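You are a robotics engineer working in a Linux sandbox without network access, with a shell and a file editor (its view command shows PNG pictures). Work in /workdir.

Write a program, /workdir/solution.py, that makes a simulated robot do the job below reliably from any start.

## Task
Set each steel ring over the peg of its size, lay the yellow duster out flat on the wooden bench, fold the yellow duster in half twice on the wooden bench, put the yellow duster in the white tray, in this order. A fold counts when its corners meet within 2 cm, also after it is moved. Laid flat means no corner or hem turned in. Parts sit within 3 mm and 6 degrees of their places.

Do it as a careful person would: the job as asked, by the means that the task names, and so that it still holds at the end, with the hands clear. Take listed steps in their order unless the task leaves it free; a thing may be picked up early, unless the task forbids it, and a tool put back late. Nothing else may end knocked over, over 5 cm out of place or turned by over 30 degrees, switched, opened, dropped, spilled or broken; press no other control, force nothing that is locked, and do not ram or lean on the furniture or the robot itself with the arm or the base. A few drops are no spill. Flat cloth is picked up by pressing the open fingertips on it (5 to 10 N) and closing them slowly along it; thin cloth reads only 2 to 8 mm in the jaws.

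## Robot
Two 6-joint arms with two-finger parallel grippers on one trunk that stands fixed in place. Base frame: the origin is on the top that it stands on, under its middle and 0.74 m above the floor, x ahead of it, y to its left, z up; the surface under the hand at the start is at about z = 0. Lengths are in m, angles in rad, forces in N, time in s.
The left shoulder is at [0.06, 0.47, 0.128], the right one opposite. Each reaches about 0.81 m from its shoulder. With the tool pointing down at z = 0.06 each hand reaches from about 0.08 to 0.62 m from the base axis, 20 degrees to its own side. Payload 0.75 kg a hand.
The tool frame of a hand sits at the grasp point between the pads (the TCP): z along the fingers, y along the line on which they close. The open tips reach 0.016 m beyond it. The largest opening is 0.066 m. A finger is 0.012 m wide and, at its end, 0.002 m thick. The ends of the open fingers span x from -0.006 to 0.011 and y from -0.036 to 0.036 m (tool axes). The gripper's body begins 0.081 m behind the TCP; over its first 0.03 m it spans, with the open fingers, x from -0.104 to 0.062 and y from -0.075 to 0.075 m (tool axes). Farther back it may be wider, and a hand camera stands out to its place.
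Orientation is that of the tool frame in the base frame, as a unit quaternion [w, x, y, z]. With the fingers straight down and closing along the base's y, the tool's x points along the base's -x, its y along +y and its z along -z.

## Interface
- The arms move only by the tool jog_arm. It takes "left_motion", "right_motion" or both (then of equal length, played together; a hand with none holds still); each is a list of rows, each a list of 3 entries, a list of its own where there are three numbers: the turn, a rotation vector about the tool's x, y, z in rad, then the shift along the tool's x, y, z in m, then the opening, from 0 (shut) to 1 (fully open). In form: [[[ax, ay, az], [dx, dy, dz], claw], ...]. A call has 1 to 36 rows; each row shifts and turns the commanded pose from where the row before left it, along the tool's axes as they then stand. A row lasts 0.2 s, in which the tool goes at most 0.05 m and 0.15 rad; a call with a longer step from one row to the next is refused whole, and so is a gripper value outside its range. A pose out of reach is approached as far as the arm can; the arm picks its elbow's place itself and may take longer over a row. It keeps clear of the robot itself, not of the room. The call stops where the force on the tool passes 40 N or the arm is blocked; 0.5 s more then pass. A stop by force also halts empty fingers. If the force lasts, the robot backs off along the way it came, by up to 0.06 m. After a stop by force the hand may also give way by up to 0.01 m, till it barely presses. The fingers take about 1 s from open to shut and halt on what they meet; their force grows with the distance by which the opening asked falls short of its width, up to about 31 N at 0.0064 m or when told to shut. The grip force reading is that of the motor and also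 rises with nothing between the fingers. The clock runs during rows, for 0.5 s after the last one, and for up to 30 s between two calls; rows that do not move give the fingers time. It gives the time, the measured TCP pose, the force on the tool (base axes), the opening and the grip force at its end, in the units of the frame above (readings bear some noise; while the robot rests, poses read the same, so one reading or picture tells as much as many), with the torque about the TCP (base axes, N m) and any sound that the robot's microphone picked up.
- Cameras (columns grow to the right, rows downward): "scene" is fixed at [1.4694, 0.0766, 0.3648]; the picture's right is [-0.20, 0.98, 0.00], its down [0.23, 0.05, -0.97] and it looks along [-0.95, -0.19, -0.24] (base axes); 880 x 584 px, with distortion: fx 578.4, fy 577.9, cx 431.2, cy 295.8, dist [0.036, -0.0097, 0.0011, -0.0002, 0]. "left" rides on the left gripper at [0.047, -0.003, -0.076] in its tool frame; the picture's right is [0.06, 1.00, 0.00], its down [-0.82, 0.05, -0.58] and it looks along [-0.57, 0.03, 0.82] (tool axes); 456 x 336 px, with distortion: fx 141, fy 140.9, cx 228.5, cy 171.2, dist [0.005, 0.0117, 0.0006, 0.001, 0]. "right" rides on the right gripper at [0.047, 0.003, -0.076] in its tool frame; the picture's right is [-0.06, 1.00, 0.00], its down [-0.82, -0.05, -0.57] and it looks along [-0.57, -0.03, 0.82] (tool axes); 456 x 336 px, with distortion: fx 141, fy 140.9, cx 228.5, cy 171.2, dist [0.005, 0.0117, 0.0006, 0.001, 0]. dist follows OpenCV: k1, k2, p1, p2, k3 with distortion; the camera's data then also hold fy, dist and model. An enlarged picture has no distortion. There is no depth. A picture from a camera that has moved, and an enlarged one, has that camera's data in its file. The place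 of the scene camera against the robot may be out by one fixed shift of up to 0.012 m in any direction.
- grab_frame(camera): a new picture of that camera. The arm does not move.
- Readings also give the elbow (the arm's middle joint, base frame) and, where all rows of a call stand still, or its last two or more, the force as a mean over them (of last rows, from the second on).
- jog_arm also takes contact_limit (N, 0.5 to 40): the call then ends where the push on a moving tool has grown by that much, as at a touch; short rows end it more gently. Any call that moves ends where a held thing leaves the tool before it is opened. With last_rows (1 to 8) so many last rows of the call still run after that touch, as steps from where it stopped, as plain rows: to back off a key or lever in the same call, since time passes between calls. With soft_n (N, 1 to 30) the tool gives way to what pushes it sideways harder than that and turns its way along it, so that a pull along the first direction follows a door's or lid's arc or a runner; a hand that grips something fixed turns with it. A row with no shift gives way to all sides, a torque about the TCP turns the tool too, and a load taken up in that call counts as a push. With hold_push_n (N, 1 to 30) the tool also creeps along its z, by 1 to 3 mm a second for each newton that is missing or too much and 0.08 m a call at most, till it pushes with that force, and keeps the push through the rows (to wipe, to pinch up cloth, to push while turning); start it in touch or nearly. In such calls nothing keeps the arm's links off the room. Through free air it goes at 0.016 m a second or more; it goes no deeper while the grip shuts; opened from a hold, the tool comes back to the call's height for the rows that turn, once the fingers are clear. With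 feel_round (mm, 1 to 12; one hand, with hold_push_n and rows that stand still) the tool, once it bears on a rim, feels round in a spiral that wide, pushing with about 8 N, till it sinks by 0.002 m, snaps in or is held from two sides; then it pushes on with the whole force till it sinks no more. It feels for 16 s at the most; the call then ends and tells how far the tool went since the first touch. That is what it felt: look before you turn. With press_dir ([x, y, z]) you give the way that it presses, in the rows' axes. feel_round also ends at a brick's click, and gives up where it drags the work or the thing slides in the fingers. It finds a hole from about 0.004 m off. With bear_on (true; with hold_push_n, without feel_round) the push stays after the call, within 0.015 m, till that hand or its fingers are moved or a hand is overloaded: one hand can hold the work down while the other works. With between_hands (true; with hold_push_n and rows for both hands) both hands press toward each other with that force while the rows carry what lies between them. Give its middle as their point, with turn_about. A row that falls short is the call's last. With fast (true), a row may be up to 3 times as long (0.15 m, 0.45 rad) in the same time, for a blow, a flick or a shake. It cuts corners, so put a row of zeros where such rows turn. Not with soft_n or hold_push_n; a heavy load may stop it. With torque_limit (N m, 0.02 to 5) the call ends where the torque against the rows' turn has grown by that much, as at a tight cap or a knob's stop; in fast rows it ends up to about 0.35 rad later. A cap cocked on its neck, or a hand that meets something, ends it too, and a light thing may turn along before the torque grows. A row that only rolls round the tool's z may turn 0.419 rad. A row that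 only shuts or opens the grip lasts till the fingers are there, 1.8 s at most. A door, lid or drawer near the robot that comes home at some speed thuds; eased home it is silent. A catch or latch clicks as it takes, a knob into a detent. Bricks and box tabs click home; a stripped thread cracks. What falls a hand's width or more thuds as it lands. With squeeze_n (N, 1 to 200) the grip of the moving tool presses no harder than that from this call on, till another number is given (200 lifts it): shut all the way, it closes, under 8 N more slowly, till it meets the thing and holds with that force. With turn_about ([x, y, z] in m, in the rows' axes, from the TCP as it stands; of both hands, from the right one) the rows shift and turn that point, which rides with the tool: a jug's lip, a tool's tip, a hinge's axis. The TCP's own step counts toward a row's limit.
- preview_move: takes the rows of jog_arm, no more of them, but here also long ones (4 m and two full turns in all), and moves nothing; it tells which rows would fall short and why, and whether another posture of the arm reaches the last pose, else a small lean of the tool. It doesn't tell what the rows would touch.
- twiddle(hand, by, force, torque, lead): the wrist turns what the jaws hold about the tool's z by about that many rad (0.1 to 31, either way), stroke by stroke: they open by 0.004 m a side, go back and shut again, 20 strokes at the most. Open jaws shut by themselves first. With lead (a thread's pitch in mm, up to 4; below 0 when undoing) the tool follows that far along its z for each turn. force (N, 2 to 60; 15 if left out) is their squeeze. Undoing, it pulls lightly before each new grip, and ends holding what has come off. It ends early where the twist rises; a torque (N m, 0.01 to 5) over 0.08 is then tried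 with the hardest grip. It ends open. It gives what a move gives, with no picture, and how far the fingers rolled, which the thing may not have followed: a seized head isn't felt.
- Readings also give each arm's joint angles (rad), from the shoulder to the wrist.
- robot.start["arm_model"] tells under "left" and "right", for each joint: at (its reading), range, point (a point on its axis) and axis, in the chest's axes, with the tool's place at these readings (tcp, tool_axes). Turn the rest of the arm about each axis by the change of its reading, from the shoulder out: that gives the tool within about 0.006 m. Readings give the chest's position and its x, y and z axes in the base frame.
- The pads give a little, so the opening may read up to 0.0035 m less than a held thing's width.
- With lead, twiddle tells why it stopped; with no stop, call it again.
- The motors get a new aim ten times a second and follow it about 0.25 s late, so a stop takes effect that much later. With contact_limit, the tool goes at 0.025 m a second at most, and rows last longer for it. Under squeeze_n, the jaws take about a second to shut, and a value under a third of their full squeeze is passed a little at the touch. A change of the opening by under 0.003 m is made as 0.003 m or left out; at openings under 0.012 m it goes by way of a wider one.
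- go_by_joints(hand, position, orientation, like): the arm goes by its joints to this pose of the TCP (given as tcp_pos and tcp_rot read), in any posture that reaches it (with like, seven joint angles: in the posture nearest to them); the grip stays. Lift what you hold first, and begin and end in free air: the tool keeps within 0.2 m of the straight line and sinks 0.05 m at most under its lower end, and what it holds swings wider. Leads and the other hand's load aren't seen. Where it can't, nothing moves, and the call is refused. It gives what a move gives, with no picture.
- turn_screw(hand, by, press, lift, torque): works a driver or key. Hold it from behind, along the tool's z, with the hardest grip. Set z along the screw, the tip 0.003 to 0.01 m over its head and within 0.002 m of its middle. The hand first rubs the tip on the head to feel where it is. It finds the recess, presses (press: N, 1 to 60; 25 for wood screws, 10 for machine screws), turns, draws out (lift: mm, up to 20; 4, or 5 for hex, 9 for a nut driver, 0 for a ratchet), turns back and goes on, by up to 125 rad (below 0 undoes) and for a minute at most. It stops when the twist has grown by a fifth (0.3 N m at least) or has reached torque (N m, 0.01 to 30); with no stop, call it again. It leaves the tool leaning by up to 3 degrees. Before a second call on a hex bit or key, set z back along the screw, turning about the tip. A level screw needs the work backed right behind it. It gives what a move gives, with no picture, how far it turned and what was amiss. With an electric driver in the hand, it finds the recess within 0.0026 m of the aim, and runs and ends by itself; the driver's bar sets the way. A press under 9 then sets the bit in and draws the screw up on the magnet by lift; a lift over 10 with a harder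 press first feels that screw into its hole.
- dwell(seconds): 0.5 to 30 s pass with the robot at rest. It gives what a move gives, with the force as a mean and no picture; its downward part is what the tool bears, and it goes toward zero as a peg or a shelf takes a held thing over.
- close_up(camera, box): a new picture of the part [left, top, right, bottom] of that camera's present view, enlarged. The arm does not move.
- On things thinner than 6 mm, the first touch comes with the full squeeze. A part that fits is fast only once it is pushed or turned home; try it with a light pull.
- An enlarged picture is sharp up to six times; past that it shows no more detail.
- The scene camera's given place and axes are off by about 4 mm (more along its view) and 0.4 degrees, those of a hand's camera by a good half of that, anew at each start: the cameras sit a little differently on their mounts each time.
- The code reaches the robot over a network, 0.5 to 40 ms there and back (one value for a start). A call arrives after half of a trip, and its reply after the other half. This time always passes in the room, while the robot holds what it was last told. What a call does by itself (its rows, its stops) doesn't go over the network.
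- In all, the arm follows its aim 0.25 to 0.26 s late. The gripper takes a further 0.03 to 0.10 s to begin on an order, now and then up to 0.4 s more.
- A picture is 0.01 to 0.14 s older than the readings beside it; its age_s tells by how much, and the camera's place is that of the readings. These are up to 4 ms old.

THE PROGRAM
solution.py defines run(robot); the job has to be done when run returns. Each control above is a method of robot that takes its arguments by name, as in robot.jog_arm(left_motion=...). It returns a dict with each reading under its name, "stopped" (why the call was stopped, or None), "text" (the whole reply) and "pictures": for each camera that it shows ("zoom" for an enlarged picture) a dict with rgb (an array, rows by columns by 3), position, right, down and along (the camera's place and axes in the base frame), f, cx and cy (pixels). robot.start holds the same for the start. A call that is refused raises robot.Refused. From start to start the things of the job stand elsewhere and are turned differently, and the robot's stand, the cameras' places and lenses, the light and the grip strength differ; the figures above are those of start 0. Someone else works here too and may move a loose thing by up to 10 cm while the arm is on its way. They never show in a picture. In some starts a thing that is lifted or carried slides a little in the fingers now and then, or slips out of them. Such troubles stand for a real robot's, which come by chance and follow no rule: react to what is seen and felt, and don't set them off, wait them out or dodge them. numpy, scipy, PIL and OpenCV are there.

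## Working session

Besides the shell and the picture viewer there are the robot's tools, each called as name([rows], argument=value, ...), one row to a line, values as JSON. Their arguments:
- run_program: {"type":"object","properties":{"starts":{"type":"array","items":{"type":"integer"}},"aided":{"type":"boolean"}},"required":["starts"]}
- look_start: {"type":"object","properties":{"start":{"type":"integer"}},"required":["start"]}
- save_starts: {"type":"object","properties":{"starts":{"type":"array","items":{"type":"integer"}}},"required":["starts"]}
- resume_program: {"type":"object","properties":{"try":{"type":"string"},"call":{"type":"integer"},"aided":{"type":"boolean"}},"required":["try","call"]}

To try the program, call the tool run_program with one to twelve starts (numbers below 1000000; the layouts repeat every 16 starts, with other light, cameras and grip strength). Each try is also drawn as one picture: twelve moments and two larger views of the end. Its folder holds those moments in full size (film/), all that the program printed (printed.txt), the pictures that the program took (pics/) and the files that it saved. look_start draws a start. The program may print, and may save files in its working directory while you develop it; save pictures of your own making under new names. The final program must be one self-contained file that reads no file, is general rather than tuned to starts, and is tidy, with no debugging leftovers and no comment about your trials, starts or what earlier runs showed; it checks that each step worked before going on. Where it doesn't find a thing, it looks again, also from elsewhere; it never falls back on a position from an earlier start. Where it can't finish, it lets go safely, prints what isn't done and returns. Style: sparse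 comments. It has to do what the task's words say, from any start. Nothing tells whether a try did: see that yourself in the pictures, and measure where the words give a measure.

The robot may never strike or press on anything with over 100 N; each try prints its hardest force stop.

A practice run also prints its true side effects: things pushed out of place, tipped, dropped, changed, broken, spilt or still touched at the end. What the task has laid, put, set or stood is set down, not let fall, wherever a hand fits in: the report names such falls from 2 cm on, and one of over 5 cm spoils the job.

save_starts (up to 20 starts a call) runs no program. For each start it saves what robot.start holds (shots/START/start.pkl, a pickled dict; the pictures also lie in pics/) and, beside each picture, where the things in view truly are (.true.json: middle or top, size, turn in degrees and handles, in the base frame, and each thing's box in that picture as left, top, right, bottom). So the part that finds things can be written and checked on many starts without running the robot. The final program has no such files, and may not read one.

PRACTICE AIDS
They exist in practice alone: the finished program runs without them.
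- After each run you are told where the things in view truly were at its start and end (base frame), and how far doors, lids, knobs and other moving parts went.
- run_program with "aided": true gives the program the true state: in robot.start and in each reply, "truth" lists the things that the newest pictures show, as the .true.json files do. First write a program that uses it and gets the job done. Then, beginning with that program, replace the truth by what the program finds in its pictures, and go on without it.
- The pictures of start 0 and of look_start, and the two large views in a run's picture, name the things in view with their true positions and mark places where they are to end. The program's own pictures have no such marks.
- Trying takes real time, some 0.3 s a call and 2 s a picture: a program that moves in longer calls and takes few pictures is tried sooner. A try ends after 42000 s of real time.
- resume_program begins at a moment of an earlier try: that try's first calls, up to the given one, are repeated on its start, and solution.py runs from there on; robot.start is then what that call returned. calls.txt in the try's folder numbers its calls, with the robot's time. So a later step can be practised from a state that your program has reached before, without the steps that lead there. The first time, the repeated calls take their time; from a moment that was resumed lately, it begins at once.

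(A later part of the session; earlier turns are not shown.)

```bash
cd /workdir; ls; wc -l solution.py src/*.py exp/m1.py; cat exp/m1.py
```

```text
build.sh
exp
pics
runs
shots
solution.py
src
start0
tools_m.py
  1821 solution.py
   514 src/cloth.py
   372 src/cloth_v2.py
   451 src/cloth_v3.py
   483 src/cloth_v4.py
   324 src/core.py
   152 src/core_old.py
   273 src/core_v1.py
   114 src/dev.py
   369 src/rings.py
   312 src/rings_v1.py
   300 src/see.py
   151 src/see_old.py
   291 src/see_v1.py
   173 src/sheet.py
    27 exp/m1.py
  6127 total


ORDER = [97, 105, 96, 98, 99, 100, 101, 102, 103, 104, 106, 109]
def variant(i):
    V.update(blunt=7.5, lays=3, skim=0.035, tamp=(0.05, 0.08)[i // 6 % 2], down0='topple',
             tamps=((0.058, 0.063), (0.061,), (0.056, 0.061, 0.066))[i % 3], dwell=(3, 14, 3)[i % 3],
             open1=(0.046, 0.043)[i % 2], push=(6.5, 8.5)[i // 3 % 2], pace=0.004, laying=0.12,
             down1=('long', 'topple')[i // 2 % 2], open2=(0.046, 0.05)[i // 4 % 2], down2=('plain', 'topple')[(i + i // 6) % 2],
             stow=((0.034, 0.01, 0.005), (0.04, 0.02, 0.004))[(i + i // 4) % 2], down3=('plain', 'topple', 'long')[i % 3])
    log('V', V)
def run(robot):
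    body = Body(robot); DEV['truth'] = robot.start.get('truth'); DEV['limit'] = 100 * 60; i = ORDER.index(START) if START in ORDER else 0
    rings = Rings(body)
    try:
        DEV['simlimit'] = 420
        try: rings.run()
        except Exception: log(traceback.format_exc()); print(traceback.format_exc()[-150:])
        DEV['simlimit'] = 1e9
        log('SEATED', rings.seated, DEV['t'], 'OFF', None if dev_peg(30) is None or rings.stand is None else rings.stand.place[:3] - dev_peg(30))
        duster = Duster(body, rings.survey, rings.stand.place[1] + 0.385 if rings.stand else 0.085)
        for cycle in range(5):
            variant(i + 7 * cycle); duster.done = False; duster.lays = 0
            if cycle: duster.spread(duster.overview())
            duster.run(); log('DONE', duster.done, DEV['t'])
            if time.time() - _T0 > 82 * 60 or DEV.get('once'): break
    except SystemExit: pass
    except Exception: log(traceback.format_exc()); print(traceback.format_exc()[-150:])
```

```bash
cd /workdir; cat src/cloth.py
```

```text
NEAR = 0.15
AHEAD, LEFT = level(0.0), level(np.pi / 2)
LOOKOUTS = ((0.3, 0.1), (0.55, 0.1), (0.5, 0.35), (0.4, -0.15))
HOLDS = 0.0008
STYLES = {"plain": (0.008, [(0.0, 0.06)]), "wipe": (0.009, [(0.022, 0.003), (0.03, 0.055)]),
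          "long": (0.009, [(0.04, 0.0), (0.048, 0.055)]), "topple": (0.018, [(0.015, -0.004), (0.036, -0.012), (0.04, 0.05)])}


def across(hand, corner, forward):
    """The yaw that closes the jaws along a corner's middle line and points most nearly forward."""
    yaws = heading(corner.inward) + np.array([0.5, -0.5]) * np.pi
    return max(yaws, key=lambda yaw: level(yaw) @ forward - 9 * (abs(wrap(yaw - hand.bearing(corner.tip))) > 2.6))


def tips_at(hand, point, yaw, tilt=0.0, roll=0.0, give=BOTH):
    """A pose with the lower edge of the fingertips at the point."""
    pose = hand.pose(np.array(point), yaw, tilt, TIP * UP, 0.006, roll, give)
    return moved(pose, -axes_of(pose)[:, 0] * np.clip(0.025 * pose[4], -0.005, 0.005))


def over(hand, corner, forward, depth, lean=0.0):
    """A pose with the fingertips that far inside a corner, the outer one lower by the lean."""
    yaw = across(hand, corner, forward)
    roll = lean * np.sign(level(yaw + np.pi / 2) @ corner.inward)
    return tips_at(hand, corner.tip + depth * corner.inward, yaw, 0.0, roll, give=TILT)


def strain(hand, corner, forward):
    """How far the tool has to tilt to pinch a corner."""
    with suppress(Trouble):
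        if norm((corner.tip - hand.shoulder)[:2]) > 0.21:
            return abs(over(hand, corner, forward, 0.01)[4])
    return np.pi


class Duster:
    """Lays the duster flat, folds it twice and puts it in the tray."""

    def __init__(self, body, survey, lane):
        self.body, self.survey, self.lane = body, survey, lane
        self.spot = np.array([0.46, lane, 0.0])
        self.floor = {hand: 0.001 for hand in body.hands}
        self.depth = {}
        self.folds = 0
        self.smoothed = False
        self.lays = 0
        self.failures = 0
        self.hung_by = None
        self.tray = None
        self.done = False

    def run(self):
        for _ in range(50):
            try:
                self.step(self.overview())
                self.failures = 0
            except Trouble as trouble:
                self.failures += 1
                pass  # PRINT
                log('TROUBLE', trouble)  # dev
                self.let_go()
            if self.done:
                return

    def step(self, sheet):
        size = sides(sheet.frame())
        dev_sheet(self, sheet)  # dev
        if sheet.area > 0.9 and size.min() > 0.27 and self.failures < 2:
            self.folds = 0
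            self.smooth(sheet)
        elif self.folds == 1 and size[0] < 0.19 and size[1] < 0.33 and sheet.area > 0.36 and self.failures < 2:
            self.second_fold(sheet)
        elif self.folds == 2 and size.max() < 0.21 and sheet.area > 0.17 and self.failures < 2:
            if self.in_tray(sheet.outline, 0.012).all():
                self.done = True
            elif self.in_tray(sheet.outline, 0.03).any():
                self.spread(sheet)
            else:
                self.stow(sheet)
        else:
            self.spread(sheet)

    def smooth(self, sheet):
        """Irons blunt corners, turns the duster over if they stay blunt, and folds it once it lies flat."""
        left, right = self.body.hands
        corners = self.measure(sheet)
        slack = max(0, self.lays - V['lays'])
        blunt = [index for index, corner in enumerate(corners) if corner.flaw > V['blunt'] + 2 * slack]
        straight = (sheet.area > 0.955 - 0.01 * slack and sides(corners).min() > 0.279 - 0.003 * slack
                    and max(sheet.hem(side).max() for side in range(4)) < 0.009 + 0.002 * slack)
        if blunt and not self.smoothed:
            self.smoothed = True
            for index in blunt:
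                self.iron((right, left)[index // 2], corners[index])
        elif not straight:
            self.spread(sheet)
        elif blunt:
            self.lay_again(corners[2], corners[1])
        else:
            self.first_fold(sheet, corners)

    def look(self, spot, distance):
        hand = self.body.left
        pose = hand.pose(spot, -np.pi / 2, 0.0, eye(distance, 0.13), give=BOTH)
        self.bring(hand, pose, 0.1, grip=JAW, hold=1)
        return self.body.picture(hand, spot, 0.75 / distance)

    def bring(self, hand, pose, height, **options):
        """Travels with one hand; the other gets out of the way unless it holds the duster."""
        if self.body.other(hand).grip:
            self.part()
            self.body.alone(hand, pose, height, **options)
        else:
            self.body.travel({hand: pose}, height, **options)

    def part(self):
        """Draws the right hand off sideways where the two stand too close to turn."""
        left, right = self.body.hands
        gap = at(right.aim - left.aim, 0.0)
        if norm(gap) < 0.2:
            lifted = moved(right.aim, 0.02 * unit(gap) + max(0.0, 0.08 - right.aim[2]) * UP)
            self.body.move({right: [lifted, moved(lifted, -0.22 * LEFT)]})

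    def overview(self):
        DEV['tag'] = f'over{self.folds}'  # dev
        for spot in (self.spot, *(at(place, 0.0) for place in LOOKOUTS)):
            with suppress(Trouble):
                for distance in ((0.5, 0.44, 0.32)[self.folds], 0.5, 0.53):
                    sheet = Sheet(self.look(spot, distance), spot, 0.3, 0.002 + 0.002 * self.folds)
                    spot = self.spot = sheet.middle
                    if sheet.whole:
                        break
                return sheet
        raise Trouble("the duster is not to be seen")

    def inspect(self, guesses):
        """Looks straight down on {hand: corner}; gives (hand, sheet, corner) for each that shows."""
        body, found = self.body, []
        body.travel({hand: hand.pose(guess.tip, -hand.sign * np.pi / 2, spot=eye(0.2, 0.05), give=BOTH)
                     for hand, guess in guesses.items()}, grip=JAW, hold=1)
        for hand, guess in guesses.items():
            DEV['tag'] = f'inspect{self.folds}'  # dev
            centre = guess.tip + 0.03 * guess.inward
            sheet = Sheet(body.picture(hand, centre, 2.0), centre, 0.1, 0.002 + 0.002 * self.folds)
            found.append((hand, sheet, sheet.square(guess)))
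        return [sighting for sighting in found if sighting[2]]

    def measure(self, sheet):
        """The four corners by a close look at each; the two views of them also tell the arms' errors."""
        left, right = self.body.hands
        rough, marks, flaws = sheet.squared(), {}, {}
        for indices in ({right: 1, left: 2}, {right: 0, left: 3}):
            for hand, close, corner in self.inspect({hand: rough[index] for hand, index in indices.items()}):
                index = indices[hand]
                marks[index], flaws[index] = Mark(np.r_[at(corner.tip, sheet.z), 0.0], sheet.z, 0.001), corner.flaw
                self.survey.add(close.view, marks[index], at(corner.tip, sheet.z))
                if rough[index].flaw < 99:
                    self.survey.add(sheet.view, marks[index], at(rough[index].tip, sheet.z))
        self.survey.solve()
        corners = [Corner(marks[index].place, guess.edges, flaws[index]) if index in marks else Corner(guess.tip, guess.edges, 99.0)
                   for index, guess in enumerate(rough)]
        dev_measure(self, sheet, rough, corners)  # dev
        return corners

    def follow(self, legs, **options):
        """Moves the hands that hold the duster along a list of {hand: pose}."""
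        if not self.body.move({hand: [leg[hand] for leg in legs] for hand in legs[0]}, **options):
            raise Trouble("the duster slipped or an arm was held up")

    def let_go(self):
        """Clears the empty hands away, lowers what the others hold and opens them."""
        body = self.body
        holding = [hand for hand in body.hands if hand.grip < 0.1]
        middle = np.mean([hand.tips for hand in holding or body.hands], 0)
        if holding and middle[2] > 0.075:
            with suppress(Trouble):
                for hand in set(body.hands) - set(holding):
                    body.travel({hand: hand.rest})
            shift = at(np.clip(middle[:2] - [0.7 * middle[2], 0], [0.2, self.lane - 0.1], [0.42, self.lane + 0.15]) - middle[:2], 0.0)
            with suppress(Trouble):
                self.follow([{hand: tips_at(hand, at(hand.tips + shift, 0.04), *hand.aim[3:5]) for hand in holding}])
            self.spot = at(middle + shift, 0.0) + 0.08 * AHEAD
        with suppress(Trouble):
            if holding:
                body.move({hand: hand.aim for hand in holding}, grip=0.03)
            for hand in body.hands:
                body.rise(hand, 0.08)
            self.part()
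            if body.right.aim[1] > -0.3:
                body.travel({body.right: body.right.rest}, grip=JAW)

    def take(self, corners, forward, opening=0.033, aside=0.0):
        """Looks closely at {hand: corner} and pinches each, or the place that far along its edge."""
        body, seen, places = self.body, dict(corners), {}
        for attempt in range(3):
            looks = {}
            for hand, corner in corners.items():
                place = corner.beside(forward[hand], aside)
                centre = (place.tip + corner.tip) / 2 + 0.015 * place.inward
                looks[hand] = centre, hand.pose(centre, across(hand, place, forward[hand]), spot=eye(0.19 + aside, 0.17 + aside), give=BOTH)
            body.travel({hand: pose for hand, (centre, pose) in looks.items()}, grip=JAW, hold=1)
            for hand, corner in corners.items():
                DEV['tag'] = f"take {DEV['step']}"  # dev
                sheet = Sheet(body.picture(hand, looks[hand][0], 2.0), corner.beside(forward[hand], aside).tip, 0.12)
                seen[hand] = sheet.near(corner.tip, 0.045)
                if seen[hand] is None:
                    raise Trouble("a corner of the duster is not where it was")
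                dev_tip(hand, corner, seen[hand])  # dev
                places[hand] = sheet.beside(seen[hand], forward[hand], aside)
            self.pinch({hand: places[hand] for hand in corners}, forward, opening, opening - 0.004, 0.0013, 6.5 + 1.5 * attempt)
            corners = {hand: seen[hand] for hand in corners if hand.width < HOLDS}
            if not corners:
                return seen
            opening += 0.004
        body.move({hand: hand.aim for hand in corners}, grip=0.03)
        raise Trouble("the duster cannot be pinched there")

    def press(self, poses, opening, layers, push):
        """Sets the open fingertips down at {hand: pose} until they push that hard."""
        body = self.body
        body.ease({hand: moved(pose, (0.008 + 0.003 * layers) * UP) for hand, pose in poses.items()}, 0.003, grip=opening)
        body.move({hand: moved(hand.aim, (pose[2] + 0.001 * layers + self.floor[hand] - hand.now[2]) * UP)
                   for hand, pose in poses.items()}, speed=0.04)
        for _ in range(6):
            light = [hand for hand in poses if hand.force[2] < push]
            if light:
                body.move({hand: moved(hand.aim, -(push + 2.0 - max(2.0, hand.force[2])) / 2700 * UP) for hand in light})
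        DEV['info'] = {hand: f'off {((hand.now - pose)[:3] * 1000).round(1)} roll {(hand.now - pose)[5] * 1000:.0f}/{pose[5] * 1000:.0f} tilt {pose[4]:.2f} F {hand.force[2]}' for hand, pose in poses.items()}  # dev

    def stroke(self, paths, openings):
        """Works the jaws slowly while the hands, from where they press, move as {hand: poses} do."""
        tracks = {hand: [(hand.aim + pose - path[0], opening / JAW) for pose, opening in zip(path, openings)]
                  for hand, path in paths.items()}
        if not self.body.play({hand: track[1:] + 2 * track[-1:] for hand, track in tracks.items()}):
            self.body.move({hand: hand.aim for hand in paths}, grip=openings[-1])

    def pinch(self, corners, forward, opening, depth, step, push):
        """Pushes the duster's edge up with the outer finger, which stands a step lower, shuts that far inside, and lifts."""
        openings = np.linspace(opening, 0.0, int(opening / 0.006) + 2)
        paths = {hand: [over(hand, corner, forward[hand], np.interp(width, (0, opening), (depth, opening / 2 - 0.004)), lean=step / max(width, 0.028))
                        for width in openings] for hand, corner in corners.items()}
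        self.press({hand: path[0] for hand, path in paths.items()}, opening, 1 + 2 * self.folds, push)
        for hand, path in paths.items():
            self.depth[hand] = 0.65 * opening
            if not self.folds:
                self.floor[hand] = np.clip(hand.now[2] - path[0][2] - 0.0003, self.floor[hand] - 0.006, self.floor[hand] + 0.002)
        self.stroke(paths, openings)
        lead = 0.0 if self.folds else 0.025
        self.body.move({hand: [moved(hand.aim, 0.016 * UP + lead / 6 * corner.inward), moved(hand.aim, 0.05 * UP + lead * corner.inward)]
                        for hand, corner in corners.items()}, speed=0.1)
        for hand in paths: dev_pinch(self.body, hand, opening, f'step {step * 1000:.1f} ' + DEV['info'][hand])  # dev

    def gather(self, hand, point, yaw, opening):
        """Pinches up what lies under the open fingers."""
        pose = tips_at(hand, point, yaw, give=TILT)
        self.body.alone(hand, moved(pose, 0.06 * UP), 0.1)
        self.press({hand: pose}, opening, 4, 8.0)
        self.stroke({hand: [pose] * 11}, np.linspace(opening, 0.0, 11))
        self.body.shift(hand, 0.06 * UP, speed=0.08)
        dev_pinch(self.body, hand, opening, DEV['info'][hand])  # dev
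        if hand.width < HOLDS:
            raise Trouble("the duster cannot be pinched there")

    def set_down(self, poses, outward, style):
        """Lowers what the hands hold to just over {hand: pose}, opens them and tips the raised edge over outward."""
        body = self.body
        lift, legs = STYLES[style]
        poses = {hand: moved(pose, (lift + self.floor[hand]) * UP - 0.55 * lift * outward[hand]) for hand, pose in poses.items()}
        self.follow([{hand: moved(pose, 0.012 * UP) for hand, pose in poses.items()}], speed=0.12)
        self.follow([{hand: moved(pose, (hand.aim - hand.now)[:3]) for hand, pose in poses.items()}], speed=0.08)
        dev_down(body, poses)  # dev
        body.move({hand: hand.aim for hand in poses}, grip=0.014 + max(hand.width for hand in poses))
        legs = [{hand: moved(hand.aim, run * outward[hand] + rise * UP) for hand in poses} for run, rise in legs]
        body.move({hand: [leg[hand] for leg in legs] for hand in poses}, speed=0.08)

    def iron(self, hand, corner):
        """Pins the duster with one finger, skims the other out over a corner and presses its tip flat."""
        DEV['step'] = 'iron'  # dev
        steps = [(width, -V['skim']) for width in np.linspace(0.012, 0.055, 7)]
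        for width in V['tamps']:
            steps += 2 * [(width, -V['skim'])] + V['dwell'] * [(width, V['tamp'])]
        path = [over(hand, corner, level(hand.bearing(corner.tip)), 0.068 - width / 2, lean) for width, lean in steps]
        self.bring(hand, moved(path[0], 0.04 * UP), 0.07, grip=steps[0][0])
        self.press({hand: path[0]}, steps[0][0], 1, 5.0)
        self.stroke({hand: path}, [width for width, lean in steps])
        log('IRON', hand.side, (corner.tip[:2] * 1000).round(), round(corner.flaw), DEV['info'][hand], hand.force, 'roll', round(hand.now[5], 3), round(path[-1][5], 3))  # dev
        dev_tamp(self.body, hand, corner)  # dev
        self.body.shift(hand, 0.05 * UP, speed=0.1)

    def spread(self, sheet):
        left, right = self.body.hands
        folded, self.folds = self.folds, 0
        pairs = []
        for ours, theirs in permutations(sheet.corners, 2):
            hem, length = unit(ours.tip - theirs.tip), norm(ours.tip - theirs.tip)
            facing = min((theirs.edges @ hem).max(), (ours.edges @ -hem).max())
            if 0.24 < length < 0.31 and hem[1] > -0.1 and facing > 0.9 and max(ours.flaw, theirs.flaw) < 4.8:
                cost = ours.flaw + theirs.flaw + 100 * max(0.0, SIDE - 0.005 - length) + 2 * (1 - hem[1]) - 4 * (ours.tip + theirs.tip)[0]
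                if max(strain(left, ours, -hem), strain(right, theirs, hem)) < 0.6:
                    pairs.append((cost, ours, theirs))
        if pairs and self.failures < 2 and not folded:
            self.lay_again(*min(pairs, key=lambda pair: pair[0])[1:])
            return
        hung_by, self.hung_by = self.hung_by, None
        toward = level(left.bearing(sheet.middle))
        corners = [corner for corner in sheet.corners if strain(left, corner, toward) < 0.5 and corner.flaw < 9]
        if not corners or folded or self.failures % 3 == 2 or self.in_tray(sheet.outline, 0.03).any():
            self.shake_out(sheet)
            return

        def cost(corner):
            reach = max(0.0, norm(corner.tip - left.shoulder) - 0.42)
            return corner.flaw + 30 * reach - (15 * norm(corner.tip - sheet.middle) if hung_by is None else 70 * norm(corner.tip - hung_by))

        corner = min(corners, key=cost)
        DEV['step'] = 'first'  # dev
        aside = corner.flaw < 4 and sheet.area > 0.36 and not self.failures
        self.take({left: corner}, {left: toward}, *((0.042, 0.05) if aside else (0.036,)))
        self.trail(left)
        self.open_up()

    def lay_again(self, ours, theirs):
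        left, right = self.body.hands
        hem = unit(ours.tip - theirs.tip)
        DEV['step'] = 'pair'  # dev
        seen = self.take({left: ours, right: theirs}, {left: -hem, right: hem})
        self.lay_out(norm(seen[left].tip - seen[right].tip))

    def shake_out(self, sheet):
        """Hangs the duster up by its middle, so that a corner comes to show."""
        point = sheet.deepest()
        hand = self.body.left if norm((point - self.body.left.shoulder)[:2]) < 0.62 else self.body.right
        DEV['step'] = 'middle'  # dev
        self.gather(hand, point, hand.bearing(point), 0.055)
        if self.in_tray(sheet.outline, 0.03).any():
            self.follow([{hand: tips_at(hand, at(point, 0.33), hand.aim[3])}])
        self.trail(hand)
        self.let_go()

    def open_up(self):
        """Takes the corner that trails from the left hand, then its neighbour, and lays the duster out."""
        body, (left, right) = self.body, self.body.hands
        DEV['step'], DEV['tag'] = 'trail', 'trail'  # dev
        spot = at(left.tips, 0.0) - 0.32 * LEFT
        body.travel({right: right.pose(spot, np.pi / 2, 0.0, eye(0.33, 0.1), give=BOTH)}, grip=JAW)
        sheet = Sheet(body.picture(right, spot, 1.8), spot, 0.24)
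        dev_cloth('trail')  # dev
        corner = min(sheet.corners, key=lambda corner: corner.flaw - 70 * norm(corner.tip - left.tips), default=None)
        if corner is None or norm(corner.tip - left.tips) < 0.27 or strain(right, corner, level(0.5)) > 0.6:
            log('SHORT')  # dev
            self.let_go()
            return
        corner = self.take({right: corner}, {right: level(0.5)})[right]
        self.hung_by = None
        width = min(0.375, norm(corner.tip - left.tips) - 0.012)
        yaw = np.clip(right.aim[3], -0.3, 0.8)
        self.drape(width, min(0.26, SIDE ** 2 / (width + 0.03) - 0.011), {left: (-1.2, -1.57), right: (yaw, yaw)})
        body.move({left: left.aim}, grip=0.03)

        DEV['step'], DEV['tag'] = 'apex', 'apex'  # dev
        spot = self.spot = np.array([0.3, self.lane, 0.0])
        sheet = Sheet(self.look(spot, 0.42), spot, 0.25)
        dev_cloth('apex')  # dev
        held = at(right.tips, 0.0)
        corners = [corner for corner in sheet.corners if 0.19 < norm(corner.tip - held) < 0.3 and corner.tip[0] > NEAR + 0.09]
        corner = min(corners, key=lambda corner: corner.flaw - 30 * corner.tip[0], default=None)
        if corner is None:
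            raise Trouble("no second corner shows")
        corner = self.take({left: corner}, {left: unit(held - corner.tip)})[left]
        self.lay_out(norm(corner.tip - held) + 0.018)

    def trail(self, hand):
        """Lets the duster hang from one hand and draws it out on the bench, so that a corner trails."""
        yaw = -hand.sign * np.pi / 2
        start = hand.tips
        path = [((start[0] + 0.27) / 2, start[1], 0.2, 0.3), (0.27, -0.12 * hand.sign, 0.43, 0.9), (0.26, -0.13 * hand.sign, 0.4, 0.9),
                (0.25, 0.02 * hand.sign, 0.34, 0.7), (0.25, 0.2 * hand.sign, 0.19, 0.5), (0.25, 0.38 * hand.sign, 0.04, 0.4)]
        if hand is self.body.right:
            path = path[:3] + [(0.25, 0.0, 0.2, 0.5), (0.25, -0.1, 0.04, 0.3)]
        self.follow([{hand: tips_at(hand, point[:3], yaw, point[3])} for point in path], speed=0.2)
        self.hung_by = at(hand.tips, 0.0)
        self.spot = self.hung_by - 0.13 * hand.sign * LEFT

    def drape(self, width, length, yaws):
        """Hangs the duster between the hands and draws it down on the bench toward the robot."""
        def both(x, z, share, tilt):
            return {hand: tips_at(hand, (x, self.lane + hand.sign * width / 2, z), np.interp(share, (0, 1), yaws[hand]),
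                                  tilt * abs(np.sin(yaws[hand][0]))) for hand in yaws}

        knee = NEAR + length - 0.047
        middle = np.mean([hand.tips[0] for hand in yaws])
        self.follow([both((middle + 0.35) / 2, 0.16, 0, 0.3), both(knee + 0.03, length + 0.06, 0, 0.7),
                     both(knee + 0.17, length + 0.055, 0, 0.9)], hold=1)
        dev_hang(self.body)  # dev
        self.follow([both(knee + 0.18, length + 0.024, 0, 0.9), both(knee, length - 0.037, 0.15, 0.7),
                     both((knee + NEAR) / 2 + 0.01, length / 2, 0.55, 0.4), both(NEAR + 0.025, 0.035, 1, 0.1)], speed=0.15)

    def lay_out(self, hem):
        """Lays the duster out from two corners that were seen that far apart."""
        left, right = self.body.hands
        inset = sum(self.depth.values()) / np.sqrt(2)
        width = min(SIDE - 0.002, hem + 0.055) - inset
        self.drape(width, SIDE - 0.007, {left: (-1.15, -2.3), right: (1.15, 2.3)})
        corners = {hand: Corner((NEAR, self.lane + hand.sign * (width + inset) / 2), [AHEAD, -hand.sign * LEFT]) for hand in (left, right)}
        self.set_down({hand: tips_at(hand, corner.tip + self.depth[hand] * corner.inward, across(hand, corner, -hand.sign * LEFT))
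                       for hand, corner in corners.items()},
                      {hand: -corner.inward for hand, corner in corners.items()}, V['down0'])
        self.spot = np.array([NEAR + SIDE / 2, self.lane, 0.0])
        self.lays, self.smoothed = self.lays + 1, False
        for hand, sheet, corner in self.inspect(corners)[::-1]:
            dev_cloth('laid')  # dev
            self.iron(hand, corner)

    def first_fold(self, sheet, corners):
        left, right = self.body.hands
        DEV['step'] = 'fold1'  # dev
        self.crease({left: halving(sheet, corners, 2), right: halving(sheet, corners, 0)}, V['open1'])
        self.hang(np.array([0.18, 0.045, 0.0]), -AHEAD, V['open1'], V['down1'])

    def second_fold(self, sheet):
        left, right = self.body.hands
        corners = self.measure(sheet)
        DEV['step'] = 'fold2'  # dev
        if max(corner.flaw for corner in corners) >= 99:
            raise Trouble("a corner of the duster is not where it was")
        self.crease({left: halving(sheet, corners, 1), right: halving(sheet, corners, 3)}, V['open2'])
        self.hang(np.array([0.26, 0.1, 0.0]), LEFT, V['open2'], V['down2'])

    def crease(self, places, opening):
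        """Pinches up a ridge at {hand: place}. Close together, the hands stand back to back and lean apart."""
        body, (left, right) = self.body, self.body.hands
        line = places[left] - places[right]
        if norm(line) < 0.065:
            raise Trouble("the folded duster is too narrow")
        close = norm(line) < 0.23
        tilt = next(tilt for tilt in np.arange(0.1 * close, 1.0, 0.02) if 0.062 * np.cos(tilt) - 0.097 * np.sin(tilt) < norm(line) / 2 - 0.01)
        places = {hand: tips_at(hand, place, heading(hand.sign * (line if close else -line)), -tilt, give=TILT) for hand, place in places.items()}
        if close:
            body.travel({hand: np.r_[hand.rest[:3], pose[3:]] for hand, pose in places.items()})
        body.travel({hand: moved(pose, 0.04 * UP) for hand, pose in places.items()}, grip=opening)
        self.press(places, opening, 1 + self.folds, V['push'])
        dev_ridge(body, 'before', False)  # dev
        openings = np.linspace(opening, 0.0, int(opening / V['pace']) + 1)
        self.stroke({hand: [pose] * len(openings) for hand, pose in places.items()}, openings)
        dev_ridge(body, 'after', True)  # dev
        body.move({hand: moved(hand.aim, 0.06 * UP) for hand in places}, speed=0.08)
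        for hand in places: dev_pinch(self.body, hand, opening, DEV['info'][hand])  # dev
        if min(left.width, right.width) < HOLDS:
            raise Trouble("the duster cannot be pinched there")

    def hang(self, end, way, opening, style):
        """Lifts the ridge until both halves hang, and draws them down on the bench that way, the fold leading."""
        left, right = self.body.hands
        middle, half = at(left.tips + right.tips, 0.0) / 2, at(left.tips - right.tips, 0.0) / 2
        swing = (heading(way) - heading(half)) % np.pi - np.pi / 2
        length, grips = (SIDE - opening) / 2, {hand: hand.aim[3:5] for hand in (left, right)}

        def both(point, z, share=1.0):
            return {hand: hand.pose(at(point + hand.sign * turn(share * swing * UP) @ half, z), yaw + share * swing, tilt, TIP * UP, 0.006, give=ROLL)
                    for hand, (yaw, tilt) in grips.items()}

        knee = end - (length - 0.035) * way
        self.follow([both(middle, length + 0.05, 0.0), both(knee - 0.14 * way, length + 0.05)], speed=0.12, hold=2)
        dev_hang(self.body)  # dev
        self.follow([both(knee - 0.14 * way, length + 0.018), both(knee, length - 0.035), both(end - 0.02 * way, 0.04)], speed=V['laying'])
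        self.set_down(both(end, 0.001 + 0.002 * self.folds), dict.fromkeys(grips, way), style)
        self.folds += 1
        self.spot = end - 0.05 * way

    def in_tray(self, points, margin):
        if self.tray is None:
            return np.zeros(len(points), bool)
        return abs((points - self.tray[:3]) @ turn(self.tray[3] * UP)).max(1) < TRAY + margin

    def see_tray(self):
        DEV['tag'] = 'tray'  # dev
        for place in ((0.55, self.lane + 0.25), (0.45, 0.42), (0.55, 0.1)):
            spot = at(place, 0.0)
            self.tray = find_tray(self.look(spot, 0.42), spot, 0.3)
            if self.tray is not None:
                return
        raise Trouble("the tray is not to be seen")

    def stow(self, sheet):
        """Tows the packet by its last fold along the bench and over the tray's rim."""
        hand = self.body.left
        self.see_tray()
        DEV['step'] = 'stow'  # dev
        for opening, depth, step in (V['stow'], (0.044, 0.038, 0.0027), (0.048, 0.042, 0.002)):
            frame = sheet.squared()
            spot, forward = halving(sheet, frame, 2, 0.0), unit(frame[2].tip - frame[3].tip)
            self.bring(hand, hand.pose(spot, heading(forward), spot=eye(0.26, 0.1), give=BOTH), 0.1, grip=JAW, hold=1)
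            DEV['tag'] = 'take stow'  # dev
            close = Sheet(self.body.picture(hand, spot, 1.7), spot, 0.22, 0.005)
            place = Corner(halving(close, close.squared(), 2, 0.0), 2 * [np.cross(forward, UP)])
            self.pinch({hand: place}, {hand: forward}, opening, depth, step, 5.0)
            if hand.width > 2 * HOLDS:
                break
        else:
            raise Trouble("the duster cannot be pinched there")
        way = level(self.tray[3] + np.pi / 2 * np.round((hand.bearing(self.tray) - self.tray[3]) / (np.pi / 2)))
        path = [at(hand.tips, 0.03)] + [at(self.tray[:3] + run * way, z + self.floor[hand])
                                        for run, z in ((-0.33, 0.03), (-0.22, 0.035), (-0.15, 0.06), (-0.08, 0.06), (0.025, 0.04))]
        tail, legs = at(hand.tips, 0.0) - 0.08 * np.cross(UP, forward), []
        for first, last in zip(path, path[1:]):
            for point in np.linspace(first, last, int(norm(last - first) / 0.02) + 2)[1:]:
                tail = at(point, 0.0) + 0.08 * unit(tail - at(point, 0.0))
                legs.append({hand: tips_at(hand, point, heading(point - tail) - np.pi / 2)})
        self.follow(legs[:10], speed=0.11); dev_hang(self.body); legs = legs[10:]  # dev
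        self.follow(legs, speed=0.11)
        self.set_down({hand: tips_at(hand, at(self.tray[:3] + 0.045 * way, 0.008), heading(way) - np.pi / 2)}, {hand: way}, V['down3'])
        self.spot = self.tray[:3]
```

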